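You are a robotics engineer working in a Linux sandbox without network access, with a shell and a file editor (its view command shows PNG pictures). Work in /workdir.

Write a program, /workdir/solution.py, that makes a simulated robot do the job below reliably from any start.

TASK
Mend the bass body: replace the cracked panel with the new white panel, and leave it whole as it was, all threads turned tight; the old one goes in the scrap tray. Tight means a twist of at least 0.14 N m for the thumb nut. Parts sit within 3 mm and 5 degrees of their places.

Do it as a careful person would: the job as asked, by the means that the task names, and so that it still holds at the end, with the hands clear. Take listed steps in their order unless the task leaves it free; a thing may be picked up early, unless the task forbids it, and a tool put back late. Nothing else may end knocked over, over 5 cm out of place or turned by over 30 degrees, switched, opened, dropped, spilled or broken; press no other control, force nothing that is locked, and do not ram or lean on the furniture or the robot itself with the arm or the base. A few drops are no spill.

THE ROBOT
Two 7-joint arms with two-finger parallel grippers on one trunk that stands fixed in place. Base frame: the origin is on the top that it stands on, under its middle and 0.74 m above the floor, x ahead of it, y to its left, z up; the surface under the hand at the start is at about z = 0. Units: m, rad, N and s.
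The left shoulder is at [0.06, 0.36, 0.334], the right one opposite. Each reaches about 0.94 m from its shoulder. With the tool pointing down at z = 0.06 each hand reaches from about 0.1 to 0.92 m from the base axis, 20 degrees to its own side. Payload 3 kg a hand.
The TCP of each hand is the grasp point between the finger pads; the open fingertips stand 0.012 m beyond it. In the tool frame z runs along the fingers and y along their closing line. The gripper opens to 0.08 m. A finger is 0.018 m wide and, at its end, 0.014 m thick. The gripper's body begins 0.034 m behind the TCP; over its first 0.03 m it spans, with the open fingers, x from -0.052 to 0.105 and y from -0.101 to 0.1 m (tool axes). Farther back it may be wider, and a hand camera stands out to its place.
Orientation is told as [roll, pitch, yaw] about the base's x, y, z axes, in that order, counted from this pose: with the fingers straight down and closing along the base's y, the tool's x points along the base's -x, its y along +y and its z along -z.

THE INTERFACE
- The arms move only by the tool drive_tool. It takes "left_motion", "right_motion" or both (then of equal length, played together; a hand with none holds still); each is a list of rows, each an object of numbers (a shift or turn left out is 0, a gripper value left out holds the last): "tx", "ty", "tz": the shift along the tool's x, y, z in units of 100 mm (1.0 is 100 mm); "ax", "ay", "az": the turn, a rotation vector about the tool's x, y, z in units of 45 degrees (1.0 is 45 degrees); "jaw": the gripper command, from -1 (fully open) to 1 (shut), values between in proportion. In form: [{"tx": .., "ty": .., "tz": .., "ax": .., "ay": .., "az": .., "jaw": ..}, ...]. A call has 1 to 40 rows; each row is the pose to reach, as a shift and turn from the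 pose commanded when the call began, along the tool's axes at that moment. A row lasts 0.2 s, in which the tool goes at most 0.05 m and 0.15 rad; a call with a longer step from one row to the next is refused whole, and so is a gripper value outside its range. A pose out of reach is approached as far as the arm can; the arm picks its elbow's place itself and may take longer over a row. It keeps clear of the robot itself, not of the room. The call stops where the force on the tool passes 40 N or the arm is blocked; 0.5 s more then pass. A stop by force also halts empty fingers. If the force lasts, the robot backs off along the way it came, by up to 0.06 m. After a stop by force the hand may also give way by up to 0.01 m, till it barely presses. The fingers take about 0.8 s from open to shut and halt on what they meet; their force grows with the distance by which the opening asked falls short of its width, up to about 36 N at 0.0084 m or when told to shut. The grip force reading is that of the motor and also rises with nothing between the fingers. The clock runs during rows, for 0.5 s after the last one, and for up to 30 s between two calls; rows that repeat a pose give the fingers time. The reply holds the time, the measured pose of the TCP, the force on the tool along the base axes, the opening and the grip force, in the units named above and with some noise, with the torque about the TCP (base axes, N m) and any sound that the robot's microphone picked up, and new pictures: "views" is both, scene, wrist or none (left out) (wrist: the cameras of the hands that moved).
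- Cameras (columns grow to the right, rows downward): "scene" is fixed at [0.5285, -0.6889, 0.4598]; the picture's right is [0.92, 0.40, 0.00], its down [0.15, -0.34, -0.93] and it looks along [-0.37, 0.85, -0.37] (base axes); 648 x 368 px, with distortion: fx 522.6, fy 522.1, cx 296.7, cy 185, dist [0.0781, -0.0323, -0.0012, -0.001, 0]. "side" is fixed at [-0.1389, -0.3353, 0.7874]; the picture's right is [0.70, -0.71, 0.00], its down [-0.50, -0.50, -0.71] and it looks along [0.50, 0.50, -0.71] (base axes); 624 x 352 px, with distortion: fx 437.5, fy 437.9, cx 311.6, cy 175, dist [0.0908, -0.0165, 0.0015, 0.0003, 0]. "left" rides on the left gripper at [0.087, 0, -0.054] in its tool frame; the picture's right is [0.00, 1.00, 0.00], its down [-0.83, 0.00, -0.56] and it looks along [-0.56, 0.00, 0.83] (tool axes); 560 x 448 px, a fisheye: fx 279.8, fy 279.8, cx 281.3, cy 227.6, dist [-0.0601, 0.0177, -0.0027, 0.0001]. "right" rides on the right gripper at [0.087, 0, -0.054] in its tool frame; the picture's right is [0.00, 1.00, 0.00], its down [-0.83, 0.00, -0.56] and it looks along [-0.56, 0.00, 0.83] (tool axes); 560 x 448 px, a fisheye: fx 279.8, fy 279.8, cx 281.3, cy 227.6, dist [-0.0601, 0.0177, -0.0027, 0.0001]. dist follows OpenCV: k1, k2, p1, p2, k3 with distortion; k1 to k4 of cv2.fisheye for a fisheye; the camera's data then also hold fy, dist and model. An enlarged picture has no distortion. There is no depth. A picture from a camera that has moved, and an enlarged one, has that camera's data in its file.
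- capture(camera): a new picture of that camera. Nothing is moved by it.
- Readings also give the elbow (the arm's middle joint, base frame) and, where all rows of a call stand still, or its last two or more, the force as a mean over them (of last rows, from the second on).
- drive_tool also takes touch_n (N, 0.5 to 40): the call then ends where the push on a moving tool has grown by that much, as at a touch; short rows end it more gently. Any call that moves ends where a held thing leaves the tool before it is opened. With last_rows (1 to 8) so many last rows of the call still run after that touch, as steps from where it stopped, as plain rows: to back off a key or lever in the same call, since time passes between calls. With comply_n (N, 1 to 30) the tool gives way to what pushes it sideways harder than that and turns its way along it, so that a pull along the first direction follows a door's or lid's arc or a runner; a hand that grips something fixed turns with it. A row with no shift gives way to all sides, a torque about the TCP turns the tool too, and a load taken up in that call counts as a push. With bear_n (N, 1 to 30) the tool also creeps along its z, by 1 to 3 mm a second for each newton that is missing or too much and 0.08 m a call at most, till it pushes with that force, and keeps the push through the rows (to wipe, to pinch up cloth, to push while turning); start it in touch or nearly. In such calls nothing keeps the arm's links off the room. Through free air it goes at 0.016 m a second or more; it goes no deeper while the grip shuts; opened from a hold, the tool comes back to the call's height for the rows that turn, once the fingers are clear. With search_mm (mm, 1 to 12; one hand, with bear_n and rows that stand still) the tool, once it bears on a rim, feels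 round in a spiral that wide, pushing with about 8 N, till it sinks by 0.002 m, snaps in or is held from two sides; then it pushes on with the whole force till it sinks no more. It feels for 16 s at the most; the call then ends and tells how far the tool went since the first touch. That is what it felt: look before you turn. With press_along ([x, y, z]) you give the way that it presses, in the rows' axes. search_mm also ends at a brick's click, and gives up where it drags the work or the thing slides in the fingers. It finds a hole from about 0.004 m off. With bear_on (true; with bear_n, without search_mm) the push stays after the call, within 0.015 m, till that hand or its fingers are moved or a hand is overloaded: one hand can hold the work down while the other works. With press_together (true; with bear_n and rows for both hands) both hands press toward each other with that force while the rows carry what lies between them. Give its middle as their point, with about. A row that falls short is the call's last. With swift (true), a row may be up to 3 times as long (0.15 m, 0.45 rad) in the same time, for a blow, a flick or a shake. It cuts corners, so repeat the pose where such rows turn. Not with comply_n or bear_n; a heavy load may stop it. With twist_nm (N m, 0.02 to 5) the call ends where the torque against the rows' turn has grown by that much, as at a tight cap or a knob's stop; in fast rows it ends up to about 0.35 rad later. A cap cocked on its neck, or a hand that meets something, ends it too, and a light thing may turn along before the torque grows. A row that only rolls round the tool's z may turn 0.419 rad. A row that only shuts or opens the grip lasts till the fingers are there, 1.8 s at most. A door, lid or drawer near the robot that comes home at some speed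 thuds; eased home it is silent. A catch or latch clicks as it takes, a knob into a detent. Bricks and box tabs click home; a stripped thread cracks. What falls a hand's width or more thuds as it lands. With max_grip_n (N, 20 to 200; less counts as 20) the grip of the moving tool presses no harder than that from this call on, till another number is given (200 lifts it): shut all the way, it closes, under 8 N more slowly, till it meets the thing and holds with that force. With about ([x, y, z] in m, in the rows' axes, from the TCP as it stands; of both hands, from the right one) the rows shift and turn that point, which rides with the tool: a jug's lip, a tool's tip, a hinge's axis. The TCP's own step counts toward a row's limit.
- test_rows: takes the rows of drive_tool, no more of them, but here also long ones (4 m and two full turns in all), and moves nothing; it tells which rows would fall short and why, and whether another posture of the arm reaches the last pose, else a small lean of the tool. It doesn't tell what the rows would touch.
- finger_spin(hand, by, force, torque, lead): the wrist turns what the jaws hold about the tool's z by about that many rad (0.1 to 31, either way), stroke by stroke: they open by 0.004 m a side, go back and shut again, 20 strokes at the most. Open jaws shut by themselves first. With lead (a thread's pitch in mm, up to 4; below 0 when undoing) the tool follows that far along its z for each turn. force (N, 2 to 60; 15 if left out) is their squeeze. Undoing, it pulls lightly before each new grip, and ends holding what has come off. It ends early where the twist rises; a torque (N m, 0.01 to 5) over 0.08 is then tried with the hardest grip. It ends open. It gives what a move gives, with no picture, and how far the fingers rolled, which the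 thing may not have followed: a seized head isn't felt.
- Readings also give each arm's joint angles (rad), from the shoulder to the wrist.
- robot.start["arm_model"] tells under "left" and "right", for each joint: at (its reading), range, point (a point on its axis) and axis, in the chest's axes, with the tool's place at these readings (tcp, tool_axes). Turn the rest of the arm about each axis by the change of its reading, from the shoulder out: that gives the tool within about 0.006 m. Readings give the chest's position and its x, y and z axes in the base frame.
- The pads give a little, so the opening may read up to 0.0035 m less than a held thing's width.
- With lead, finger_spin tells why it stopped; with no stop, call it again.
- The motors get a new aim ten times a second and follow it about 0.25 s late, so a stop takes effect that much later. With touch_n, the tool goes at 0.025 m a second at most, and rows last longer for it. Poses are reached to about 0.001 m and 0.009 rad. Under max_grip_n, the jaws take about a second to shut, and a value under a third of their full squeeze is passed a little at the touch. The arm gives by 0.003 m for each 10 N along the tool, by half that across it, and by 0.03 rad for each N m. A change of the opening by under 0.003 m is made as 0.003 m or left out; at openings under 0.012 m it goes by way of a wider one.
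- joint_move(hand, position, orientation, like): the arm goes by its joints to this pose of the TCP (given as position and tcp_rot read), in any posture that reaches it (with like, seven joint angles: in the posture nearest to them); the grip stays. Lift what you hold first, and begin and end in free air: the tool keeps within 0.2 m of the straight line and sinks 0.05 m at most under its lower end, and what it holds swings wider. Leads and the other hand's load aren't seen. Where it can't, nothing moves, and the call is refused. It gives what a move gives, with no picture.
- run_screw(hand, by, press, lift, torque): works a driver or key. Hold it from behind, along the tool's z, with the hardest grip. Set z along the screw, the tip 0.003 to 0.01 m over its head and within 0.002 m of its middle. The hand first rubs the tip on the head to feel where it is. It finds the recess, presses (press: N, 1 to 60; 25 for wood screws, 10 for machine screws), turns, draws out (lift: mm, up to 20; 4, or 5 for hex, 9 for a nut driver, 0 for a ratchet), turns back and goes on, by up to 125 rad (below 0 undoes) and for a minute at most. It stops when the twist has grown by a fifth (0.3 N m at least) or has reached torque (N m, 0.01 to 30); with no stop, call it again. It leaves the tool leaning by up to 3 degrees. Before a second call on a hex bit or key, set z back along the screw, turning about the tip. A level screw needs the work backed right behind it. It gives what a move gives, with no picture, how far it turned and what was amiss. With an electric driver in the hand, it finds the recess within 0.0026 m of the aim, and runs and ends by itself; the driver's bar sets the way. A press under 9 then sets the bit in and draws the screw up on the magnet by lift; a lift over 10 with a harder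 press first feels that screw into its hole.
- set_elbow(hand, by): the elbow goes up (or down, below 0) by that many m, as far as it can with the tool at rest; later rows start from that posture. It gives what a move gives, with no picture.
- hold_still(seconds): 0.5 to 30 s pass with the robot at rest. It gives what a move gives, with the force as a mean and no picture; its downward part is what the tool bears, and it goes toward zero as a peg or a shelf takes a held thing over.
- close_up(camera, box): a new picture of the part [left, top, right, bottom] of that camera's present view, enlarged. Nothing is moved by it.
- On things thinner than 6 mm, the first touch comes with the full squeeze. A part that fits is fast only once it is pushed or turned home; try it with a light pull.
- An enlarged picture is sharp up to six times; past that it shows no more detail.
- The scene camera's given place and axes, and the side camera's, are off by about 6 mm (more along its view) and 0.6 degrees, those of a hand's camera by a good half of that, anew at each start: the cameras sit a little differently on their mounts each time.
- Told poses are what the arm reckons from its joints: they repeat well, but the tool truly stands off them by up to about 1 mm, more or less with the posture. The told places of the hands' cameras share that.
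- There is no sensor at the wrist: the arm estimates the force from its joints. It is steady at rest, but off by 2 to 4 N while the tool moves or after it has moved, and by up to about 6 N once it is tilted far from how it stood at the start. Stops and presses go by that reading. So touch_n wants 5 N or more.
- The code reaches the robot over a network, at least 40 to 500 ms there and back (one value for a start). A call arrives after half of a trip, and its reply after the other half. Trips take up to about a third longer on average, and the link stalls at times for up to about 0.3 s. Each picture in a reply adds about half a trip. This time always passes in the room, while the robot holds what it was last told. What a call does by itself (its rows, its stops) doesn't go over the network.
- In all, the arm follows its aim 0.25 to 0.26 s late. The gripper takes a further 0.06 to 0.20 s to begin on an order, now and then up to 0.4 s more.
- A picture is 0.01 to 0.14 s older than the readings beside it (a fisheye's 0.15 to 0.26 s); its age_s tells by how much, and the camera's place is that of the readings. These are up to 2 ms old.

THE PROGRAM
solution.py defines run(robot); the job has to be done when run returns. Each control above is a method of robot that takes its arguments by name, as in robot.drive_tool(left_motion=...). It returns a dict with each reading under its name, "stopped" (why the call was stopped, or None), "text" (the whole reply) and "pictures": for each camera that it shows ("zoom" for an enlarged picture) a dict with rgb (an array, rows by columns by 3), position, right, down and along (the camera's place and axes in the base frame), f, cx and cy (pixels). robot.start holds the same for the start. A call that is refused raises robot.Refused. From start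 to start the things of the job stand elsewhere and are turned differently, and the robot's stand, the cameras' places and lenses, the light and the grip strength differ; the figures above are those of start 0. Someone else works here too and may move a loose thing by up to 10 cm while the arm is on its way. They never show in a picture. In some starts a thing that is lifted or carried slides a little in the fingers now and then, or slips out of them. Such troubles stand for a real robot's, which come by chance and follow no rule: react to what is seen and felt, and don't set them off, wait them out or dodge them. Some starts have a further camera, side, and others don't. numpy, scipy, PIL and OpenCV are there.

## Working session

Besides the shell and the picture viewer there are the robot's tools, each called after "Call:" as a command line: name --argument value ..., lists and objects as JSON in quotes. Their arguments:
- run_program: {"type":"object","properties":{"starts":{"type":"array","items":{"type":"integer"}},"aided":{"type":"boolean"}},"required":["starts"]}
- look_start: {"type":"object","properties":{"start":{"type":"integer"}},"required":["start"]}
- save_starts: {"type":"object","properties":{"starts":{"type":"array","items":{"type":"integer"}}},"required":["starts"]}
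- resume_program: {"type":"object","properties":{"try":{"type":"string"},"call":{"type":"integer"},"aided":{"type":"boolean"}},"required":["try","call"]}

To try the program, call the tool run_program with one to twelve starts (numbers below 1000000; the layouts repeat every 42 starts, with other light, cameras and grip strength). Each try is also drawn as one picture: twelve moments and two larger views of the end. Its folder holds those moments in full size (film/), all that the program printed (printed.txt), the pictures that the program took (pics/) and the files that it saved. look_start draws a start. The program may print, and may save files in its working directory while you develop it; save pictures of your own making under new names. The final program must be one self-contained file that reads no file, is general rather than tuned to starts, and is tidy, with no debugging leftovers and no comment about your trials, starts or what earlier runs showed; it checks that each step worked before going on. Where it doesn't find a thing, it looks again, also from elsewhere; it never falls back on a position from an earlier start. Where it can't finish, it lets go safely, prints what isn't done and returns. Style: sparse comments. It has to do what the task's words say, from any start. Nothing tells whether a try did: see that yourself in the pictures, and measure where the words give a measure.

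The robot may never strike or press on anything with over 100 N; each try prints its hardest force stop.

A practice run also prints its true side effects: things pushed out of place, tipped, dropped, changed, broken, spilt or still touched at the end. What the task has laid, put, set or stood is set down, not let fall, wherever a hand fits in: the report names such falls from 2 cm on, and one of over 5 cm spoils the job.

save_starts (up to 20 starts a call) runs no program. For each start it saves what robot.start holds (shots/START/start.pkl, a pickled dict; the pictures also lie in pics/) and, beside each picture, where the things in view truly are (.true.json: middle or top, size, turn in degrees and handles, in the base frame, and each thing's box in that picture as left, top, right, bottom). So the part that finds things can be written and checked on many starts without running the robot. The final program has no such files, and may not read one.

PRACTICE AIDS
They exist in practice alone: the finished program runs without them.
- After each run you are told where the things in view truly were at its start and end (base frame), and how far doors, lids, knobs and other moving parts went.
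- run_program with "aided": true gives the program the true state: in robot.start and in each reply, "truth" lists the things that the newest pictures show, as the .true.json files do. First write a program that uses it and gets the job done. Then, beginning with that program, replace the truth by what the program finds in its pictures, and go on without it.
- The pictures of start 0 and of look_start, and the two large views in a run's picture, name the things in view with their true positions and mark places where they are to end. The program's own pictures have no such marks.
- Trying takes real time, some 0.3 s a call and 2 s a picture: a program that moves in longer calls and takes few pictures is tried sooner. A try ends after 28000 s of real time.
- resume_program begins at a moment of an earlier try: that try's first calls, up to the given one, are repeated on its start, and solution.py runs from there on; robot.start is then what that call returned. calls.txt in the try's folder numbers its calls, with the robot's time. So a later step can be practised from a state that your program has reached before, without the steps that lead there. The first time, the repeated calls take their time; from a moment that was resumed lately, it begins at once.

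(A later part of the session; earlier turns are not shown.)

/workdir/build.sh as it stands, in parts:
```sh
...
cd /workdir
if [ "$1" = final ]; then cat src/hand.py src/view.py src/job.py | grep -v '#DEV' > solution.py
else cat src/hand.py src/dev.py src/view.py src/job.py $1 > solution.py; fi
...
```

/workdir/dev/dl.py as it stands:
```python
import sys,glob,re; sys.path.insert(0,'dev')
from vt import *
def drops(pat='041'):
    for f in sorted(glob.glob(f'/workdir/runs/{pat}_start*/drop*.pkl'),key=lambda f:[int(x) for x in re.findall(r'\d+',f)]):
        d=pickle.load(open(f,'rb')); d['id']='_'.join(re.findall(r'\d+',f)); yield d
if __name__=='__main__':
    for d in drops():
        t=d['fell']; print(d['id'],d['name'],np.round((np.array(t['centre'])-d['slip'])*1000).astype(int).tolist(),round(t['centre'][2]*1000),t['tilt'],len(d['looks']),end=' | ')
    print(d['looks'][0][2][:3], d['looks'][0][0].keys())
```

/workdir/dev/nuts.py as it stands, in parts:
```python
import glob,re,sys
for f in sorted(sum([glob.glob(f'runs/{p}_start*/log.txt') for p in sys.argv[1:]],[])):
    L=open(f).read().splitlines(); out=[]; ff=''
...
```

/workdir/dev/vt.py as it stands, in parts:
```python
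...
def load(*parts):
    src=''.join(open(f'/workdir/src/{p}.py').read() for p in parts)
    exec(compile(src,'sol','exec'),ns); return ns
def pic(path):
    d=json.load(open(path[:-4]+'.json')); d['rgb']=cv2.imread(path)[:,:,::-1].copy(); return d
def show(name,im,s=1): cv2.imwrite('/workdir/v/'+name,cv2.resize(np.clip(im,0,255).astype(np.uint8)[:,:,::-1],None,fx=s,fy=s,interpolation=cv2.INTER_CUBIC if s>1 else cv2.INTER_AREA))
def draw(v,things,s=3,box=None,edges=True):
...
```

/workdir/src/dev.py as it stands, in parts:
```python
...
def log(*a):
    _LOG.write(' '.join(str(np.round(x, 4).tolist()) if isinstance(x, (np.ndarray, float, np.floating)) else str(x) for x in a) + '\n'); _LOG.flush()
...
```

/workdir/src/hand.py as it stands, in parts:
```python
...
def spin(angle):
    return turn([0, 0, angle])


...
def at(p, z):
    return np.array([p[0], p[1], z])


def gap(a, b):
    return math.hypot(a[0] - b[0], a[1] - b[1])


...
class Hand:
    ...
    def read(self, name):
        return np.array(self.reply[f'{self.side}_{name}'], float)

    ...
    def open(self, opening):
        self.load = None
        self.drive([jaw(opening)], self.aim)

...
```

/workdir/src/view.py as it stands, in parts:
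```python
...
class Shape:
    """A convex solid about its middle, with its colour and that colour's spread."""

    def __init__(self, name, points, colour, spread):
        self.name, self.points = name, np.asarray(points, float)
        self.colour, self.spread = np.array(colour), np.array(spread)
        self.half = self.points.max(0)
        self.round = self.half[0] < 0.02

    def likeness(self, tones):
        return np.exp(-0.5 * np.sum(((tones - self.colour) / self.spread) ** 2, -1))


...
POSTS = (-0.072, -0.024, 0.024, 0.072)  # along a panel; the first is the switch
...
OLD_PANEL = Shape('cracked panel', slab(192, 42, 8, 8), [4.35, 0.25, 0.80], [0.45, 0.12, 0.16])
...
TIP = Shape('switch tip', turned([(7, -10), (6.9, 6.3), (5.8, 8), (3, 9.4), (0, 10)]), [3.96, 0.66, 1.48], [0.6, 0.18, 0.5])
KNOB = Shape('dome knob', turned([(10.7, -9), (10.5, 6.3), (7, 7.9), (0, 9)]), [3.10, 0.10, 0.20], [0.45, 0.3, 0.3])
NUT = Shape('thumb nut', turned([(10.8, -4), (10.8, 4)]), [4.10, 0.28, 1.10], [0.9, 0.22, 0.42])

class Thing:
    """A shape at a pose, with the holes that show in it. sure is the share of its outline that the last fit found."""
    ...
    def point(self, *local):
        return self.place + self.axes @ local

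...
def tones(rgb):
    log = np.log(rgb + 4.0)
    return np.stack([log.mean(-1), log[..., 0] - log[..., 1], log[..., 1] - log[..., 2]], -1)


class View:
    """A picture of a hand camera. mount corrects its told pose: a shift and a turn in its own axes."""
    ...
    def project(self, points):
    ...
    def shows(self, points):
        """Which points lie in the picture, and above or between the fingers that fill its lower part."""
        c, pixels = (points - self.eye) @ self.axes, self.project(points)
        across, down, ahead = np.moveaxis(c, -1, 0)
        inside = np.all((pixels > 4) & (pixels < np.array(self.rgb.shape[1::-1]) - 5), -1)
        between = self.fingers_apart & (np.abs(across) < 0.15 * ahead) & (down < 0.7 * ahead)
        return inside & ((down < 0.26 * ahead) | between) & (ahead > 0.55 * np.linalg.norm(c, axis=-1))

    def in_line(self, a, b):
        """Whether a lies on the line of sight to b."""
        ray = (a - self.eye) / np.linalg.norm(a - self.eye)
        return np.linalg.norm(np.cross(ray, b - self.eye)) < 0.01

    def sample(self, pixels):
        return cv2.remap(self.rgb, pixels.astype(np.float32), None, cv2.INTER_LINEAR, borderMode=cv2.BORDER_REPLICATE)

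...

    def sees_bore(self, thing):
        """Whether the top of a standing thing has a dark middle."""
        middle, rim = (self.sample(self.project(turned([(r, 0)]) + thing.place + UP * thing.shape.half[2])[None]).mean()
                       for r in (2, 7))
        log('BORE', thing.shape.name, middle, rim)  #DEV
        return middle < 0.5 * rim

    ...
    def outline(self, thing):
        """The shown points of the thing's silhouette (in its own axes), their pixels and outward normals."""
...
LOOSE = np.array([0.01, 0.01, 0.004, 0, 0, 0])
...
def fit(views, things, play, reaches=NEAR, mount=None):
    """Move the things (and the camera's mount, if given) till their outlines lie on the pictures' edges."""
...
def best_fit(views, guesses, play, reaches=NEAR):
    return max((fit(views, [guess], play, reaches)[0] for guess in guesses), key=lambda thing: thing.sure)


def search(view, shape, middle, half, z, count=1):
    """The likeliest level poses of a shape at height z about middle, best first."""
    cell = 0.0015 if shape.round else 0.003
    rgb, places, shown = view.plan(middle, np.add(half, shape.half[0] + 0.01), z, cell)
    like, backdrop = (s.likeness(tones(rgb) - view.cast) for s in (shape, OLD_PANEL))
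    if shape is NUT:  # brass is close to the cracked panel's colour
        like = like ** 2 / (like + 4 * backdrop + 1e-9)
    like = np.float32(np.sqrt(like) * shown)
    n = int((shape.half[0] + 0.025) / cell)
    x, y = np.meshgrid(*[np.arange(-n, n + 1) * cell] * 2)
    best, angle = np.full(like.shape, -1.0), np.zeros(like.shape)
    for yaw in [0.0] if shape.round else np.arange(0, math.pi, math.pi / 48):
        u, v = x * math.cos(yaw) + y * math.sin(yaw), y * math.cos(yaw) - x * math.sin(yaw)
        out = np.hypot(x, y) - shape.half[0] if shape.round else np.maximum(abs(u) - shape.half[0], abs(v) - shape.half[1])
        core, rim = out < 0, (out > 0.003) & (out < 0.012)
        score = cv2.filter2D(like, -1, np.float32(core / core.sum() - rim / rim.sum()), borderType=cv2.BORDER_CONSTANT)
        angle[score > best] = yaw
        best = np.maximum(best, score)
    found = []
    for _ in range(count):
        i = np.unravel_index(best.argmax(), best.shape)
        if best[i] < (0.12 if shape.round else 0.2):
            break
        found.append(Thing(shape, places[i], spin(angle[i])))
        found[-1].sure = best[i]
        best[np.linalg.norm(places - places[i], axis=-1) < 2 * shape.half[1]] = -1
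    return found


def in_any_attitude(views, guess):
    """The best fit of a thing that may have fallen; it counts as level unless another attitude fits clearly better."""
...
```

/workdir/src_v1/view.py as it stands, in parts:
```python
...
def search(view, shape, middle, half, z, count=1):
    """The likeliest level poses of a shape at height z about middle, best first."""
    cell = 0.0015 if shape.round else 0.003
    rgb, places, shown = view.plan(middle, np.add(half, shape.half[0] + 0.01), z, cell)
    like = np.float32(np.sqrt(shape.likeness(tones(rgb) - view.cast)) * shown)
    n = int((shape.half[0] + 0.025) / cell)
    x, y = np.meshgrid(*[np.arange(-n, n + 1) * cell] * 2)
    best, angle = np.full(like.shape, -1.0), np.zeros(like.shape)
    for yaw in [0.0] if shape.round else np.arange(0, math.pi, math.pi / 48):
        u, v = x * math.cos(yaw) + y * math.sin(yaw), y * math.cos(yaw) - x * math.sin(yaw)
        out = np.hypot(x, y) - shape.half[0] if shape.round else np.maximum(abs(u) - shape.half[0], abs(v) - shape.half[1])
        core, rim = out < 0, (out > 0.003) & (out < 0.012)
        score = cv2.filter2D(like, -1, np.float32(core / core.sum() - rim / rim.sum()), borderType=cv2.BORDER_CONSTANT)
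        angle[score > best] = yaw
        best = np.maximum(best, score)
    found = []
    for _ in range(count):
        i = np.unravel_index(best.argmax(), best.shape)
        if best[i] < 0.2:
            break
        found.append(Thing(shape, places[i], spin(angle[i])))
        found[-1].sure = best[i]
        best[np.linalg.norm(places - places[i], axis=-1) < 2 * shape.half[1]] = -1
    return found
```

View /workdir/v/m.png

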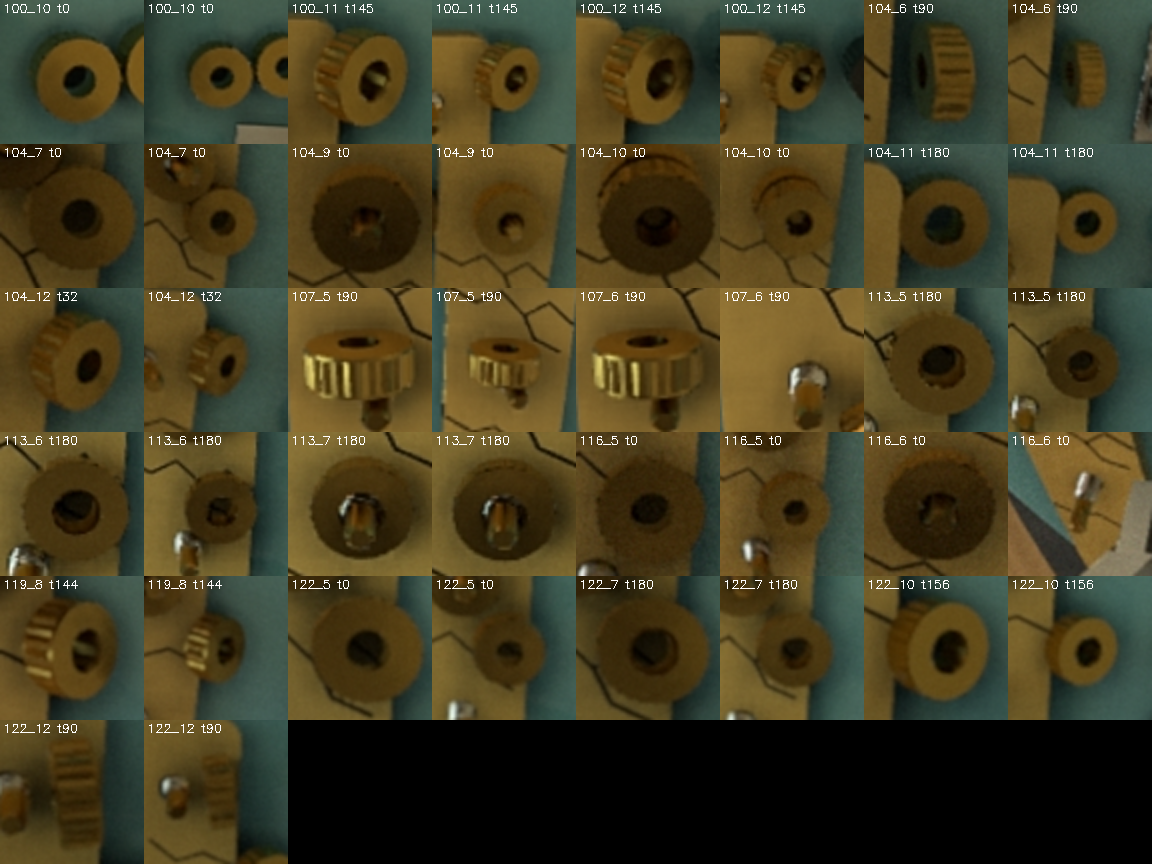

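```bash
cd /workdir && cp -r src src_v2 && cat > dev/ev1.py <<'EOF'
import sys,os,time; sys.path.insert(0,'dev')
from dl import *
S=load('hand','view'); S['log']=lambda *a:None
globals().update({k:v for k,v in S.items() if not k.startswith('__')})
SH={s.name:s for s in (TIP,KNOB,NUT)}
def axes_true(t):
    return None
out=[]
for d in drops():
    t=d['fell']; sh=SH[d['name']]
    if sh is not NUT: continue
    c=np.array(t['centre'])
    vs=[View(p,d['mount'],fa) for p,fa,T in d['looks']]
    r=f"{d['id'][4:]} t{t['tilt']}"
    for name,views in (('post',vs[:2]),('hunt',vs[2:4])):
        if len(views)<2 or (name=='hunt' and len(vs)<8): continue
        g=Thing(sh,c+[0.001,-0.001,0]); g.place[2]=0.052
        g.place+= (views[0].eye-c)*(0.052-c[2])/(views[0].eye-c)[2]*[1,1,0]
        th=in_any_attitude(views,g)
        cands=[x for fl in (0.048,0) for v in views for x in search(v,sh,d['slip'],(0.136,0.12),fl+0.004,8)]
        hit=[round(float(x.sure),2) for x in cands if any(v.in_line(x.place,c) for v in views)]
        r+=f" | {name} s{th.sure:.2f} t{np.degrees(th.tilt):.0f} e{np.linalg.norm(th.place-c)*1000:.1f} c{max(hit) if hit else '-'}"
    print(r)
EOF
time python3 dev/ev1.py
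```

```text
100_5 t0 | post s0.75 t0 e0.4 c0.43
100_6 t0 | post s0.71 t0 e0.6 c0.44
100_7 t0 | post s0.72 t0 e0.4 c0.43
100_8 t0 | post s0.68 t0 e1.3 c0.43
100_9 t0 | post s0.74 t0 e0.8 c0.43
100_10 t0 | post s0.94 t0 e0.8 c0.48 | hunt s1.00 t0 e0.8 c0.46
100_11 t145 | post s0.65 t89 e1.3 c0.47 | hunt s0.69 t80 e1.5 c0.47
100_12 t145 | post s0.49 t0 e2.2 c0.51 | hunt s0.55 t0 e1.2 c0.51
104_5 t0 | post s0.53 t94 e14.4 c0.41
104_6 t90 | post s0.78 t93 e1.7 c0.49 | hunt s0.97 t90 e2.5 c0.46
104_7 t0 | post s0.58 t0 e1.6 c0.5 | hunt s0.76 t0 e1.6 c0.43
104_8 t0 | post s0.40 t0 e2.1 c0.41
104_9 t0 | post s0.33 t0 e14.1 c0.41 | hunt s0.45 t90 e17.7 c0.4
104_10 t0 | post s0.53 t0 e3.7 c0.43 | hunt s0.46 t0 e28.2 c0.36
104_11 t180 | post s0.89 t0 e1.2 c0.5 | hunt s0.84 t0 e0.9 c0.49
104_12 t32 | post s0.64 t100 e2.1 c0.49 | hunt s0.58 t0 e2.8 c0.47
107_5 t90 | post s0.46 t0 e9.2 c0.29 | hunt s0.43 t0 e14.0 c0.31
107_6 t90 | post s0.55 t97 e2.3 c0.29 | hunt s0.45 t84 e21.5 c-
113_5 t180 | post s0.81 t0 e0.6 c0.5 | hunt s0.97 t0 e0.5 c0.54
113_6 t180 | post s0.81 t0 e1.8 c0.46 | hunt s0.85 t0 e0.9 c0.49
113_7 t180 | post s0.60 t96 e12.2 c0.42 | hunt s0.61 t87 e11.7 c0.41
116_5 t0 | post s0.71 t0 e0.8 c0.52 | hunt s0.62 t0 e1.2 c0.45
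116_6 t0 | post s0.54 t0 e21.5 c0.38 | hunt s0.54 t85 e8.0 c-
119_5 t0 | post s0.69 t0 e0.9 c0.45
119_6 t0 | post s0.76 t0 e0.6 c0.44
119_7 t0 | post s0.88 t0 e0.6 c0.44
119_8 t144 | post s0.61 t104 e0.9 c0.43 | hunt s0.57 t0 e4.5 c0.42
122_5 t0 | post s0.73 t0 e1.1 c0.52 | hunt s0.85 t0 e1.1 c0.5
122_6 t0 | post s0.80 t0 e1.2 c0.46
122_7 t180 | post s0.85 t0 e1.2 c0.52 | hunt s0.88 t6 e0.6 c0.48
122_8 t0 | post s0.49 t74 e1.8 c0.45
122_9 t0 | post s0.72 t0 e1.6 c0.45
122_10 t156 | post s0.70 t18 e0.4 c0.46 | hunt s0.62 t0 e2.9 c0.51
122_11 t0 | post s0.74 t0 e1.1 c0.46
122_12 t90 | post s0.62 t88 e5.6 c0.44 | hunt s0.77 t91 e3.2 c0.42
122_13 t0 | post s0.69 t0 e1.1 c0.45
real	0m46.367s
user	0m44.563s
sys	0m0.523s
```

```bash
cd /workdir && cat > dev/vn3.py <<'EOF'
import sys,os; sys.path.insert(0,'dev')
from dl import *
S=load('hand','view'); S['log']=lambda *a:None
globals().update({k:v for k,v in S.items() if not k.startswith('__')})
ims=[]
want=sys.argv[1:]
for d in drops():
    t=d['fell']
    if d['id'][4:] not in want: continue
    vs=[View(p,d['mount'],fa) for p,fa,T in d['looks'][:4]]
    sh={s.name:s for s in (TIP,KNOB,NUT)}[d['name']]
    th=fit(vs[:2],[Thing(sh,t['centre'])],LOOSE*.1,(2,))[0]
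    row=[draw(v,[th],3,40) for v in vs[:2]]
    cv2.putText(row[0],f"{d['id'][4:]} t{t['tilt']} s{th.sure:.2f}",(3,14),0,.5,(255,255,255),1)
    ims.append(np.hstack(row))
while len(ims)%2: ims.append(ims[0]*0)
show('m.png',np.vstack([np.hstack(ims[i:i+2]) for i in range(0,len(ims),2)]))
EOF
python3 dev/vn3.py 104_9 104_5 116_6 113_7 122_8 104_7
```

```text
(no output)
```

View /workdir/v/m.png

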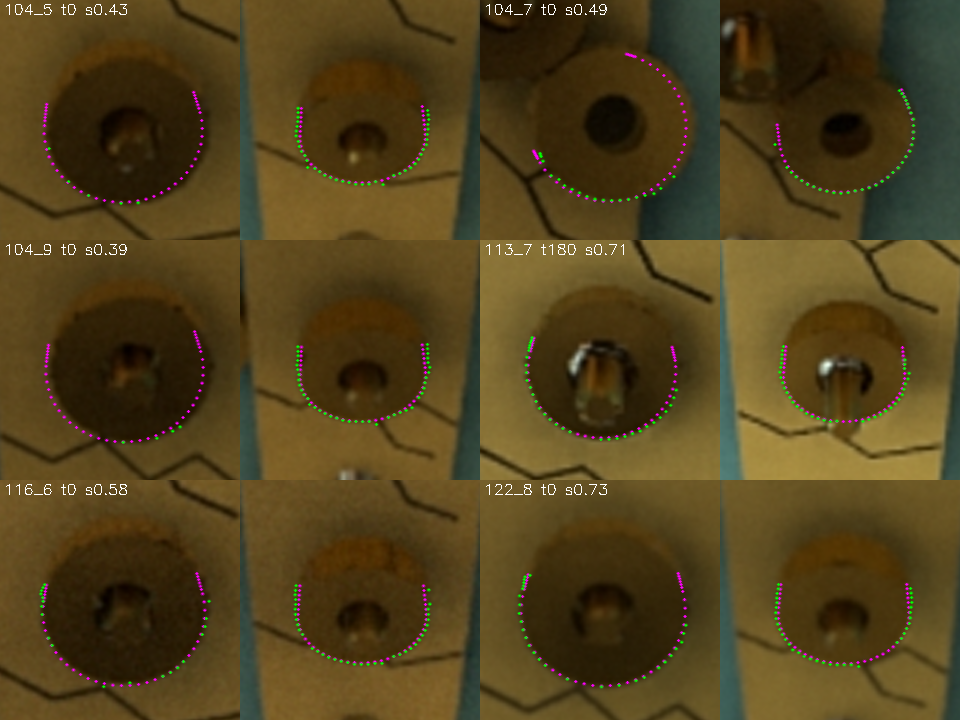

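```bash
cd /workdir && cat > dev/ev2.py <<'EOF'
import sys,os; sys.path.insert(0,'dev')
from dl import *
S=load('hand','view'); S['log']=lambda *a:None
globals().update({k:v for k,v in S.items() if not k.startswith('__')})
np.set_printoptions(precision=2,suppress=True,linewidth=200)
for d in drops():
    t=d['fell']
    if d['name']!='thumb nut' or t['tilt'] not in (0,180) or t['centre'][2]<0.05: continue
    if d['id'][4:] not in ('104_5','104_7','104_9','113_7','116_6','116_5','122_8','122_5','100_5','119_5'): continue
    for k,(p,fa,T) in enumerate(d['looks'][:3 if len(d['looks'])>7 else 2]):
        v=View(p,d['mount'],fa); th=Thing(NUT,t['centre'])
        pts,px,n=v.outline(th)
        i,o=(np.median(v.sample((px+s*n)[None])[0],0) for s in (-4,5))
        print(d['id'][4:],k,i,o,tones(i)-v.cast,tones(o)-v.cast,round(float(NUT.likeness(tones(i)-v.cast)),2),round(float(NUT.likeness(tones(o)-v.cast)),2))
EOF
python3 dev/ev2.py
```

```text
100_5 0 [51.61 36.23  7.61] [101.5   79.79  31.93] [3.39 0.31 1.19] [4.22 0.21 0.79] 0.71 0.72
100_5 1 [84.17 58.9  14.7 ] [123.92  97.6   40.4 ] [3.83 0.32 1.16] [4.41 0.21 0.77] 0.93 0.66
104_5 0 [40.97 27.82  4.25] [91.9  71.12 27.7 ] [3.26 0.32 1.31] [4.24 0.22 0.82] 0.56 0.76
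104_5 1 [72.86 50.68 13.24] [106.38  82.78  33.13] [3.87 0.32 1.11] [4.4  0.22 0.81] 0.96 0.71
104_7 0 [70.23 49.56 10.59] [58.62 54.49 26.06] [3.85 0.3  1.26] [4.07 0.04 0.62] 0.89 0.29
104_7 1 [67.95 49.62 13.  ] [46.28 56.96 33.56] [3.84 0.27 1.11] [ 4.03 -0.22  0.44] 0.96 0.02
104_7 2 [83.32 61.15 15.8 ] [48.75 63.2  43.67] [4.04 0.27 1.15] [ 4.17 -0.26  0.3 ] 0.99 0.01
104_9 0 [38.15 25.48  4.21] [84.63 65.12 25.94] [3.3  0.33 1.24] [4.26 0.22 0.8 ] 0.62 0.74
104_9 1 [67.   46.59 11.24] [106.48  82.44  33.06] [3.84 0.31 1.17] [4.46 0.21 0.82] 0.94 0.7
104_9 2 [79.94 58.81 15.56] [94.78 73.17 29.77] [3.93 0.27 1.13] [4.24 0.22 0.79] 0.98 0.73
113_7 0 [57.73 42.83 11.32] [108.17  91.32  43.01] [3.48 0.31 1.15] [4.29 0.2  0.74] 0.78 0.62
113_7 1 [85.69 63.19 18.05] [121.16 103.66  48.34] [3.82 0.32 1.14] [4.37 0.18 0.75] 0.93 0.61
113_7 2 [50.26 36.97  8.96] [98.68 83.02 38.13] [3.42 0.32 1.18] [4.28 0.2  0.75] 0.73 0.65
116_5 0 [61.15 42.06  9.93] [67.72 55.32 28.28] [3.67 0.33 1.2 ] [4.07 0.17 0.61] 0.85 0.45
116_5 1 [70.43 50.19 15.5 ] [63.07 59.42 31.84] [3.85 0.3  1.03] [4.07 0.03 0.58] 0.95 0.25
116_5 2 [82.31 60.64 17.88] [56.26 69.09 33.72] [3.91 0.27 1.09] [ 4.01 -0.21  0.67] 0.98 0.05
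116_6 0 [43.28 29.42  5.69] [87.67 68.   29.13] [3.33 0.32 1.24] [4.22 0.22 0.78] 0.64 0.71
116_6 1 [68.3  47.76 13.03] [97.14 76.38 32.7 ] [3.82 0.31 1.12] [4.33 0.21 0.79] 0.94 0.7Traceback (most recent call last):
  File "/workdir/dev/ev2.py", line 13, in <module>
    i,o=(np.median(v.sample((px+s*n)[None])[0],0) for s in (-4,5))
    ^^^
  File "/workdir/dev/ev2.py", line 13, in <genexpr>
    i,o=(np.median(v.sample((px+s*n)[None])[0],0) for s in (-4,5))
                   ~~~~~~~~^^^^^^^^^^^^^^^^
  File "sol", line 326, in sample
cv2.error: OpenCV(4.12.0) /io/opencv/modules/imgproc/src/imgwarp.cpp:1703: error: (-215:Assertion failed) !_map1.empty() in function 'remap'
```

```bash
cd /workdir && python3 - <<'EOF'
import re
p='src/view.py'; s=open(p).read()
s=s.replace('''    """A convex solid about its middle, with its colour and that colour's spread."""

    def __init__(self, name, points, colour, spread):
        self.name, self.points = name, np.asarray(points, float)
''','''    """A convex solid about its middle, with its colour, that colour's spread and a shape to tell it from."""

    def __init__(self, name, points, colour, spread, unlike=None):
        self.name, self.points, self.unlike = name, np.asarray(points, float), unlike
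''')
s=s.replace('''        return np.exp(-0.5 * np.sum(((tones - self.colour) / self.spread) ** 2, -1))
''','''        like = np.exp(-0.5 * np.sum(((tones - self.colour) / self.spread) ** 2, -1))
        return like ** 2 / (like + 4 * self.unlike.likeness(tones) + 1e-9) if self.unlike else like
''')
s=s.replace("[4.10, 0.28, 1.10], [0.9, 0.22, 0.42])","[4.10, 0.28, 1.10], [0.9, 0.22, 0.42], OLD_PANEL)")
s=s.replace('''    like, backdrop = (s.likeness(tones(rgb) - view.cast) for s in (shape, OLD_PANEL))
    if shape is NUT:  # brass is close to the cracked panel's colour
        like = like ** 2 / (like + 4 * backdrop + 1e-9)
    like = np.float32(np.sqrt(like) * shown)
''','''    like = np.float32(np.sqrt(shape.likeness(tones(rgb) - view.cast)) * shown)
''')
open(p,'w').write(s)
EOF
time python3 dev/ev1.py | awk '{printf "%s;  ", $0; if (NR%2==0) print ""}'
```

```text
100_5 t0 | post s0.83 t0 e0.4 c0.43;  100_6 t0 | post s0.82 t0 e0.6 c0.44;  
100_7 t0 | post s0.86 t0 e0.4 c0.43;  100_8 t0 | post s0.77 t0 e1.3 c0.43;  
100_9 t0 | post s0.83 t0 e0.8 c0.43;  100_10 t0 | post s0.93 t0 e0.8 c0.48 | hunt s1.00 t0 e0.8 c0.46;  
100_11 t145 | post s0.48 t0 e8.1 c0.47 | hunt s0.75 t79 e2.1 c0.47;  100_12 t145 | post s0.51 t0 e6.1 c0.51 | hunt s0.73 t0 e0.8 c0.51;  
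104_5 t0 | post s0.76 t0 e0.9 c0.41;  104_6 t90 | post s0.68 t91 e4.2 c0.49 | hunt s0.97 t90 e2.5 c0.46;  
104_7 t0 | post s0.64 t0 e1.4 c0.5 | hunt s0.84 t0 e1.6 c0.43;  104_8 t0 | post s0.78 t0 e0.6 c0.41;  
104_9 t0 | post s0.74 t0 e1.2 c0.41 | hunt s0.82 t0 e0.4 c0.4;  104_10 t0 | post s0.78 t0 e2.9 c0.43 | hunt s0.60 t0 e1.0 c0.36;  
104_11 t180 | post s0.90 t0 e1.2 c0.5 | hunt s0.90 t0 e1.0 c0.49;  104_12 t32 | post s0.66 t100 e2.2 c0.49 | hunt s0.60 t0 e2.9 c0.47;  
107_5 t90 | post s0.47 t93 e1.2 c0.29 | hunt s0.57 t96 e6.9 c0.31;  107_6 t90 | post s0.34 t0 e8.7 c0.29 | hunt s0.51 t92 e6.8 c-;  
113_5 t180 | post s0.80 t0 e0.6 c0.5 | hunt s0.97 t0 e0.5 c0.54;  113_6 t180 | post s0.87 t0 e1.7 c0.46 | hunt s0.90 t0 e0.9 c0.49;  
113_7 t180 | post s0.83 t0 e0.9 c0.42 | hunt s0.83 t0 e1.8 c0.41;  116_5 t0 | post s0.81 t0 e0.7 c0.52 | hunt s0.87 t0 e1.2 c0.45;  
116_6 t0 | post s0.92 t0 e1.7 c0.38 | hunt s0.54 t0 e7.4 c-;  119_5 t0 | post s0.89 t0 e0.9 c0.45;  
119_6 t0 | post s0.93 t0 e0.7 c0.44;  119_7 t0 | post s0.92 t0 e0.6 c0.44;  
119_8 t144 | post s0.64 t104 e0.6 c0.43 | hunt s0.60 t0 e1.6 c0.42;  122_5 t0 | post s0.81 t0 e1.1 c0.52 | hunt s0.88 t0 e1.1 c0.5;  
122_6 t0 | post s0.88 t0 e1.2 c0.46;  122_7 t180 | post s0.86 t0 e1.2 c0.52 | hunt s0.86 t8 e0.7 c0.48;  
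122_8 t0 | post s0.91 t0 e1.0 c0.45;  122_9 t0 | post s0.83 t0 e1.7 c0.45;  
122_10 t156 | post s0.83 t20 e0.3 c0.46 | hunt s0.77 t68 e1.3 c0.51;  122_11 t0 | post s0.83 t0 e1.1 c0.46;  
122_12 t90 | post s0.82 t90 e0.6 c0.44 | hunt s0.59 t87 e14.0 c0.42;  122_13 t0 | post s0.85 t0 e1.1 c0.45;  
real	0m52.917s
user	0m48.873s
sys	0m0.736s
```

```bash
cd /workdir && ls runs/036_start112 runs/036_start112/pics | head -30 | tr '\n' ' '; echo; for n in "switch tip" "dome knob" "thumb nut"; do echo $n; for tag in "on post" standing stood; do echo -n "  $tag: "; grep -h "SEE $tag $n" runs/035*/log.txt | grep -o "sure [0-9.]*" | awk '{print $2}' | sort -n | awk '{a[NR]=$1} END{print NR, a[1],a[2],a[3],a[int(NR*.1)+1],a[int(NR/2)],a[NR]}'; done; done
cat > dev/ev3.py <<'EOF'
import sys,os,time; sys.path.insert(0,'dev')
from dl import *
S=load('hand','view'); S['log']=lambda *a:None
globals().update({k:v for k,v in S.items() if not k.startswith('__')})
SH={s.name:s for s in (TIP,KNOB,NUT)}
for d in drops(sys.argv[1] if len(sys.argv)>1 else '041'):
    t=d['fell']; sh=SH[d['name']]; c=np.array(t['centre'])
    vs=[View(p,d['mount'],fa) for p,fa,T in d['looks'][:2]]
    L=[l for l in open('runs/'+'_start'.join(d['id'].split('_')[:2])+'/log.txt') if l.startswith(f"FELL {d['id'].split('_')[2]} ")][0]
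    off=np.array(json.loads(L[L.index('['):L.index(']')+1]))/1000; post=c-off
    seat={TIP:.057,KNOB:.062,NUT:.052}[sh]+sh.half[2]
    th=best_fit(vs,[Thing(sh,at(post,seat+z)) for z in (0,.004,.008,.012)],LOOSE)
    on=np.hypot(*off[:2])<0.003
    if on or (th.sure>0.3 and gap(th.place,post)<0.006): print(d['id'][4:],sh.name[-4:],'ON' if on else 'off',(off*1000).astype(int).tolist(),t['tilt'],f"s{th.sure:.2f} g{gap(th.place,post)*1000:.1f} ez{(th.place[2]-c[2])*1000:.1f}",end=' | ')
EOF
python3 dev/ev3.py
```

```text
runs/036_start112: calls.txt film film.png pics printed.txt solution.py  runs/036_start112/pics: 000_left.json 000_left.png 000_right.json 000_right.png 000_scene.json 000_scene.png 000_side.json 000_side.png 004_left.json 004_left.png 007_left.json 007_left.png 009_left.json 009_left.png 012_left.json 012_left.png 014_left.json 014_left.png 018_left.json 018_left.png 019_left.json 
switch tip
  on post: 24 0.68 0.69 0.73 0.73 0.84 0.96
  standing: 12 0.62 0.75 0.84 0.75 0.92 0.97
  stood: 12 0.84 0.84 0.84 0.84 0.88 0.96
dome knob
  on post: 72 0.6 0.68 0.7 0.77 0.91 1.0
  standing: 36 0.66 0.69 0.71 0.72 0.9 0.95
  stood: 36 0.74 0.74 0.76 0.78 0.84 0.9
thumb nut
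  on post: 77 0.06 0.07 0.25 0.44 0.74 0.98
  standing: 36 0.72 0.73 0.73 0.81 0.96 1.0
  stood: 36 0.7 0.7 0.7 0.72 0.82 0.86
100_2 knob ON [0, 1, 24] 0 s0.87 g0.7 ez-1.0 | 100_5  nut ON [0, 0, 16] 0 s0.82 g0.5 ez-0.1 | 100_6  nut ON [0, 1, 16] 0 s0.85 g0.5 ez-0.6 | 100_7  nut ON [0, 0, 16] 0 s0.88 g0.4 ez0.1 | 100_8  nut ON [0, 1, 16] 0 s0.77 g0.3 ez-0.6 | 100_9  nut ON [-1, 2, 16] 0 s0.82 g1.5 ez0.3 | 104_5  nut ON [-1, 1, 16] 0 s0.78 g0.5 ez0.1 | 104_8  nut ON [0, 0, 16] 0 s0.78 g0.6 ez0.2 | 104_9  nut ON [-1, 0, 16] 0 s0.77 g0.5 ez-0.1 | 104_10  nut ON [-1, -1, 24] 0 s0.76 g0.3 ez1.8 | 107_4 knob ON [0, 0, 24] 0 s0.90 g0.9 ez0.8 | 107_5  nut off [-3, 8, 14] 90 s0.37 g3.5 ez-6.1 | 113_2 knob ON [0, 0, 24] 0 s0.95 g0.2 ez0.4 | 113_3 knob ON [0, 0, 24] 0 s0.92 g0.3 ez1.1 | 113_7  nut ON [1, 1, 8] 180 s0.85 g1.1 ez0.9 | 116_6  nut ON [0, 0, 16] 0 s0.94 g1.1 ez0.9 | 119_1  tip off [-2, -15, 12] 109 s0.40 g3.1 ez10.6 | 119_2 knob ON [0, 0, 24] 0 s0.92 g1.1 ez0.6 | 119_5  nut ON [0, -1, 16] 0 s0.89 g0.2 ez-0.3 | 119_6  nut ON [-2, 0, 16] 0 s0.95 g1.9 ez0.6 | 119_7  nut ON [-1, 0, 16] 0 s0.92 g1.0 ez-0.1 | 120_1  tip off [5, 2, 31] 6 s0.43 g3.4 ez-12.2 | 122_1  tip off [-1, -15, 12] 107 s0.60 g4.4 ez8.4 | 122_3 knob ON [0, 0, 24] 0 s0.91 g0.5 ez0.5 | 122_6  nut ON [0, -1, 16] 0 s0.89 g0.3 ez0.6 | 122_8  nut ON [0, 0, 16] 0 s0.92 g0.7 ez0.5 | 122_9  nut ON [-2, 0, 16] 0 s0.83 g1.8 ez0.8 | 122_11  nut ON [0, 0, 16] 0 s0.85 g0.5 ez0.8 | 122_13  nut ON [1, 1, 16] 0 s0.85 g1.9 ez0.8 | 
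```

```bash
cd /workdir && grep -h -B1 "THREAD thumb" runs/035*/log.txt | grep "^  #" | sed 's/stopped in row \([0-9]*\) ([a-z]* hand): /STOP\1 /; s/, /,/g' | awk '{print $4,$7,$13,$14}' | cut -c1-70 | head -40 | paste - - ; grep -h "SEE on post thumb" runs/035*/log.txt | awk '{for(i=1;i<=NF;i++) if($i=="sure" && $(i+1)<0.55) print}' | cut -c1-140
```

```text
[0.2055,-0.0409,0.0733] [-0.9,-1.6,-0.5] 6 STOP12	[0.2052,-0.0892,0.0743] [-1.0,-1.1,-1.0] 6 STOP11
[0.2055,-0.136,0.0732] [-0.5,-0.2,-0.3] 6 STOP12	[0.2545,-0.0405,0.0741] [0.5,0.5,0.5] 6 STOP11
[0.2541,-0.087,0.0734] [0.4,1.4,0.9] 6 STOP12	[0.2535,-0.1344,0.0738] [1.4,0.5,-0.8] 6 STOP11
[0.2545,-0.0398,0.0731] [1.3,0.0,-1.9] 6 STOP11	[0.2542,-0.0881,0.0733] [-0.1,0.9,-0.4] 6 STOP12
[0.2537,-0.1354,0.0734] [-2.4,-0.1,0.1] 6 STOP12	[0.2062,-0.0391,0.0726] [-0.6,-2.5,0.6] 6 STOP12
[0.2057,-0.0867,0.073] [-1.2,-0.1,0.6] 6 STOP11	[0.2054,-0.1328,0.0738] [1.5,-1.8,1.4] 6 STOP11
[0.3061,0.0128,0.0731] [-1.0,1.3,-0.3] 6 STOP11	[0.3057,-0.0354,0.0732] [-1.0,2.3,-1.8] 6 STOP12
[0.3057,-0.0832,0.0739] [-1.3,2.0,-0.6] 6 STOP12	[0.2544,0.0597,0.073] [-1.1,-0.5,0.3] 6 STOP12
[0.2529,0.0124,0.0731] [0.2,0.8,0.0] 6 STOP12	[0.2526,-0.0343,0.0735] [0.4,0.7,0.7] 6 STOP11
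[0.2536,-0.0403,0.0734] [-0.4,0.6,1.0] 6 STOP12	[0.2534,-0.0892,0.0743] [-2.1,-0.6,2.3] 6 STOP12
[0.2533,-0.1366,0.073] [-1.2,0.6,0.7] 6 STOP12	[0.2547,-0.0399,0.0731] [-0.3,1.7,-1.2] 6 STOP11
[0.2544,-0.0873,0.0735] [-0.7,2.2,-0.2] 6 STOP12	[0.2539,-0.1351,0.0736] [1.0,0.6,-0.2] 6 STOP12
[0.2541,-0.0909,0.0733] [1.0,0.3,1.7] 6 STOP11	[0.2538,-0.1396,0.0732] [2.2,-1.0,-0.6] 6 STOP11
[0.2534,-0.1885,0.0729] [0.3,-0.7,2.1] 6 STOP12	[0.3043,-0.0407,0.0733] [0.0,0.6,1.5] 6 STOP11
[0.3039,-0.0889,0.0734] [-0.6,1.3,1.2] 6 STOP12	[0.3038,-0.1362,0.0742] [-1.2,1.7,0.9] 6 STOP12
[0.2558,-0.0397,0.0746] [0.7,0.6,0.1] 6 STOP12	[0.2566,-0.0867,0.0727] [-1.2,0.2,-0.9] 6 STOP12
[0.257,-0.1341,0.0746] [-1.2,-0.4,-2.3] 6 STOP12	[0.3051,-0.0891,0.0736] [0.6,1.2,0.5] 6 STOP12
[0.3048,-0.1374,0.0748] [1.1,1.9,0.4] 6 STOP12	[0.305,-0.1836,0.0736] [0.7,1.4,2.4] 6 STOP11
SEE on post thumb nut [0.1963, -0.0416, 0.0573] yaw 0.0 tilt 0 sure 0.26 sw 0.03 
SEE on post thumb nut [0.255, -0.0902, 0.0553] yaw 0.0 tilt 0 sure 0.44 sw 0.05 
SEE on post thumb nut [0.253, -0.04, 0.0571] yaw 0.0 tilt 0 sure 0.53 sw 0.19 
SEE on post thumb nut [0.2043, -0.1364, 0.0568] yaw 0.0 tilt 0 sure 0.46 sw 0.13 
SEE on post thumb nut [0.2042, -0.0885, 0.0565] yaw 0.0 tilt 0 sure 0.44 sw -0.06 
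SEE on post thumb nut [0.2048, -0.0402, 0.0564] yaw 0.0 tilt 0 sure 0.53 sw -0.0 
SEE on post thumb nut [0.3036, -0.0825, 0.0607] yaw 0.0 tilt 0 sure 0.34 sw 0.06 
SEE on post thumb nut [0.3045, -0.0375, 0.057] yaw 0.0 tilt 0 sure 0.34 sw 0.08 
SEE on post thumb nut [0.3052, 0.0112, 0.0571] yaw 0.0 tilt 0 sure 0.43 sw -0.03 
SEE on post thumb nut [0.2455, -0.1378, 0.0568] yaw 0.0 tilt 0 sure 0.25 sw 0.03 
SEE on post thumb nut [0.2995, -0.0867, 0.0562] yaw 0.0 tilt 0 sure 0.06 sw -0.0 
SEE on post thumb nut [0.3074, -0.1332, 0.0562] yaw 0.0 tilt 0 sure 0.07 sw -0.0 
```

```bash
cd /workdir && cat > dev/ev4.py <<'EOF'
import sys,os,time; sys.path.insert(0,'dev')
from vt import *
S=load('hand','view'); S['log']=lambda *a:None
globals().update({k:v for k,v in S.items() if not k.startswith('__')})
def cases(pat,tag,name):
    for d in sorted(glob.glob(f'runs/{pat}_start*')):
        if not os.path.exists(d+'/log.txt'): continue
        L=open(d+'/log.txt').read().splitlines(); mount=None; pics=[]; panel=None; white=False
        for l in L:
            if l.startswith('MOUNT') and mount is None: mount=np.array(json.loads(l[l.index('['):l.index(']')+1]))/1000
            m=re.match(r'  #(\d+) t\S+ l ',l)
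            if m and ' wrist' in l: pics.append(int(m.group(1)))
            if l.startswith('SEE watch'):
                panel=Thing(OLD_PANEL,json.loads(l[l.index('['):l.index(']')+1]),spin(np.radians(float(re.search(r'yaw (\S+)',l).group(1))))); white='white' in l
            if l.startswith(f'SEE {tag} {name}'):
                p=np.array(json.loads(l[l.index('['):l.index(']')+1])); s=float(re.search(r'sure (\S+)',l).group(1))
                yield d,[View(pic(f'{d}/pics/{k:03d}_left.png'),mount,False) for k in pics[-2:]],p,s,panel,white
if __name__=='__main__':
    res=[]; ims=[]
    for d,vs,p,s,panel,white in cases('035','on post','thumb nut'):
        post=min((panel.point(u,0,0) for u in POSTS),key=lambda q:gap(q,p))
        th=best_fit(vs,[Thing(NUT,at(post,.056+z)) for z in (0,.004,.008)],LOOSE)
        res.append((round(float(th.sure),2),s,white,round(gap(th.place,post)*1000,1),round(th.place[2]*1000-56,1)))
        if th.sure<0.6: ims.append(np.hstack([draw(v,[th],3,40) for v in vs]))
    res.sort(); print([tuple(map(float,r)) for r in res[:16]]); print(max(r[3] for r in res),np.percentile([r[0] for r in res],[25,50,75]))
    if ims:
        while len(ims)%2: ims.append(ims[0]*0)
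        show('m.png',np.vstack([np.hstack(ims[i:i+2]) for i in range(0,min(8,len(ims)),2)]))
EOF
python3 dev/ev4.py
```

```text
Traceback (most recent call last):
  File "/workdir/dev/ev4.py", line 20, in <module>
    for d,vs,p,s,panel,white in cases('035','on post','thumb nut'):
                                ~~~~~^^^^^^^^^^^^^^^^^^^^^^^^^^^^^
  File "/workdir/dev/ev4.py", line 17, in cases
    yield d,[View(pic(f'{d}/pics/{k:03d}_left.png'),mount,False) for k in pics[-2:]],p,s,panel,white
                  ~~~^^^^^^^^^^^^^^^^^^^^^^^^^^^^^^
  File "/workdir/dev/vt.py", line 8, in pic
    d=json.load(open(path[:-4]+'.json')); d['rgb']=cv2.imread(path)[:,:,::-1].copy(); return d
                ~~~~^^^^^^^^^^^^^^^^^^^
FileNotFoundError: [Errno 2] No such file or directory: 'runs/035_start100/pics/097_left.json'
```

```bash
cd /workdir && ls runs/035_start100/pics/*.png | xargs -n1 basename | tr '\n' ' '; echo; ls runs/041_start100/pics/*.png | wc -l; grep -c wrist runs/035_start100/log.txt; du -sh runs; df -h /workdir | tail -1
```

```text
000_left.png 000_right.png 000_scene.png 000_side.png 004_left.png 007_left.png 009_left.png 012_left.png 014_left.png 018_left.png 019_left.png 032_left.png 033_left.png 034_left.png 047_left.png 048_left.png 049_left.png 062_left.png 063_left.png 064_left.png 077_left.png 078_left.png 079_left.png 122_left.png 123_left.png 124_left.png 164_left.png 165_left.png 166_left.png 203_left.png 204_left.png 208_left.png 209_left.png 214_left.png 215_left.png 216_left.png 227_left.png 231_right.png 233_right.png 235_right.png 238_right.png 242_right.png 243_right.png 249_right.png 250_right.png 257_right.png 261_right.png 264_right.png 265_right.png 272_right.png 273_right.png 278_right.png 282_right.png 283_right.png 287_left.png 288_left.png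 289_left.png 332_left.png 333_left.png 334_left.png 335_left.png 336_left.png 384_left.png 385_left.png 386_left.png 387_left.png 388_left.png 429_left.png 430_left.png 431_left.png 432_left.png 433_left.png 445_left.png 446_left.png 447_left.png 448_left.png 449_left.png 460_left.png 461_left.png 462_left.png 463_left.png 464_left.png 476_left.png 477_left.png 478_left.png 479_left.png 480_left.png 491_left.png 492_left.png 
165
88
4.2G	runs
/dev/vda        252G  5.8G   76G   8% /
```

```bash
cd /workdir && python3 - <<'EOF'
p='dev/ev4.py'; s=open(p).read()
s=s.replace("mount=None; pics=[];","mount=None; pics=[]; files=sorted(glob.glob(d+'/pics/*_left.png'))[1:];")
s=s.replace("pics.append(int(m.group(1)))","pics.append(files[len(pics)])")
s=s.replace("pic(f'{d}/pics/{k:03d}_left.png')","pic(k)")
open(p,'w').write(s)
EOF
python3 dev/ev4.py
```

```text
Traceback (most recent call last):
  File "/workdir/dev/ev4.py", line 20, in <module>
    for d,vs,p,s,panel,white in cases('035','on post','thumb nut'):
                                ~~~~~^^^^^^^^^^^^^^^^^^^^^^^^^^^^^
  File "/workdir/dev/ev4.py", line 12, in cases
    if m and ' wrist' in l: pics.append(files[len(pics)])
                                        ~~~~~^^^^^^^^^^^
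IndexError: list index out of range
```

```bash
cd /workdir && for d in runs/035_start1{00,01,02}; do echo $(ls $d/pics/*_left.png | wc -l) $(grep " l " $d/log.txt | grep -c " wrist") $(grep -c "^  #" $d/log.txt) $(wc -l < $d/calls.txt); done;  grep " l " runs/035_start100/log.txt | grep " wrist" | awk '{print $1}' | tr '\n' ' '; sed -n 78,83p runs/035_start100/calls.txt | cut -c1-150
```

```text
69 71 437 437
62 64 405 405
62 64 410 410
#4 #6 #8 #10 #12 #14 #15 #25 #26 #27 #37 #38 #39 #49 #50 #51 #61 #62 #63 #96 #97 #98 #131 #132 #133 #166 #167 #170 #171 #176 #177 #178 #188 #244 #245 #246 #278 #285 #286 #287 #288 #289 #325 #332 #333 #334 #335 #336 #368 #375 #376 #377 #378 #379 #390 #391 #392 #393 #394 #405 #406 #407 #408 #409 #420 #421 #422 #423 #424 #435 #436 78 156.3 s drive_tool
79 161.0 s drive_tool
80 163.7 s drive_tool
81 168.4 s drive_tool
82 171.0 s drive_tool
83 175.7 s drive_tool
```

```bash
cd /workdir && sed -i "s/if m and ' wrist' in l:/if m and re.search(r'op \\\\S+ \\\\S+ wrist',l):/" dev/ev4.py && python3 dev/ev4.py
```

```text
[(0.06, 0.07, 1.0, 4.3, -1.1), (0.07, 0.06, 1.0, 4.0, -0.2), (0.3, 0.26, 0.0, 8.1, 2.7), (0.47, 0.25, 0.0, 8.3, 4.9), (0.64, 0.34, 0.0, 1.0, 2.3), (0.64, 0.44, 0.0, 2.3, 6.2), (0.66, 0.63, 0.0, 0.4, 0.8), (0.7, 0.44, 0.0, 1.1, 2.1), (0.7, 0.63, 0.0, 0.2, 0.5), (0.7, 0.64, 0.0, 1.2, 2.9), (0.72, 0.43, 0.0, 0.5, 1.1), (0.72, 0.62, 0.0, 0.7, 2.4), (0.72, 0.72, 1.0, 0.5, 1.3), (0.72, 0.73, 1.0, 0.0, 0.5), (0.73, 0.34, 0.0, 0.7, 2.1), (0.76, 0.58, 0.0, 0.6, -0.2)]
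8.3 [0.78 0.89 0.93]
```

View /workdir/v/m.png

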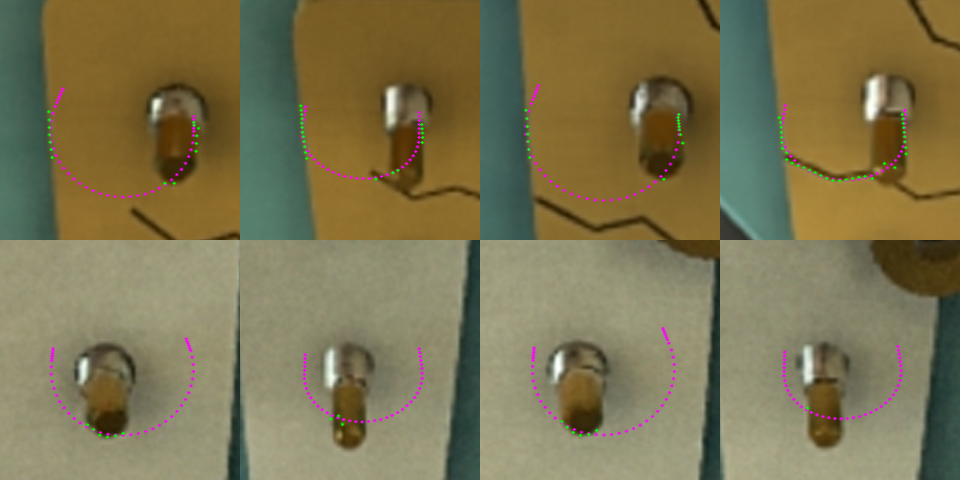

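```bash
cd /workdir && python3 - <<'EOF'
p='src/view.py'; s=open(p).read()
s=s.replace('''    def sees_bore(self, thing):''','''    def colour_match(self, thing):
        """How well the colours just inside a thing's outline suit it, from 0 to 1."""
        pixels, middle = self.outline(thing)[1], self.project(thing.place)
        inside = np.vstack([middle, middle + 0.75 * (pixels - middle)])
        return thing.shape.likeness(tones(self.sample(inside[None])) - self.cast).mean()

    def sees_bore(self, thing):''')
open(p,'w').write(s)
EOF
cat > dev/ev5.py <<'EOF'
import sys,os,time; sys.path.insert(0,'dev')
from dl import *
S=load('hand','view'); S['log']=lambda *a:None
globals().update({k:v for k,v in S.items() if not k.startswith('__')})
SH={s.name:s for s in (TIP,KNOB,NUT)}
R={}
for d in drops():
    if len(d['looks'])<8: continue
    vs=[View(p,d['mount'],fa) for p,fa,T in d['looks'][2:4]]
    if vs[0].eye[2]<0.2: continue
    for t in d['looks'][2][2]:
        if t['name'] in SH and all(v.shows(np.array(t['centre'])) for v in vs) and gap(t['centre'],d['slip'])<0.13:
            for s in SH.values():
                th=Thing(s,t['centre'])
                R.setdefault((t['name'],s.name),[]).append(np.mean([v.colour_match(th) for v in vs]))
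    th=Thing(NUT,at(d['slip']+[0,0.024,0],0.056)); R.setdefault(('panel','nut'),[]).append(np.mean([v.colour_match(th) for v in vs]))
for k,v in sorted(R.items()): print(k,len(v),np.round(np.percentile(v,[0,2,10,50,90,100]),2))
EOF
python3 dev/ev5.py
```

```text
('dome knob', 'dome knob') 81 [0.52 0.6  0.63 0.74 0.81 0.89]
('dome knob', 'switch tip') 81 [0. 0. 0. 0. 0. 0.]
('dome knob', 'thumb nut') 81 [0.04 0.04 0.04 0.05 0.05 0.07]
('panel', 'nut') 39 [0.   0.   0.05 0.12 0.24 0.46]
('switch tip', 'dome knob') 6 [0.   0.   0.01 0.01 0.03 0.04]
('switch tip', 'switch tip') 6 [0.52 0.52 0.52 0.58 0.73 0.77]
('switch tip', 'thumb nut') 6 [0.15 0.15 0.16 0.2  0.26 0.27]
('thumb nut', 'dome knob') 111 [0.   0.   0.   0.   0.62 0.76]
('thumb nut', 'switch tip') 111 [0.   0.   0.   0.1  0.14 0.19]
('thumb nut', 'thumb nut') 111 [0.06 0.07 0.07 0.56 0.7  0.74]
```

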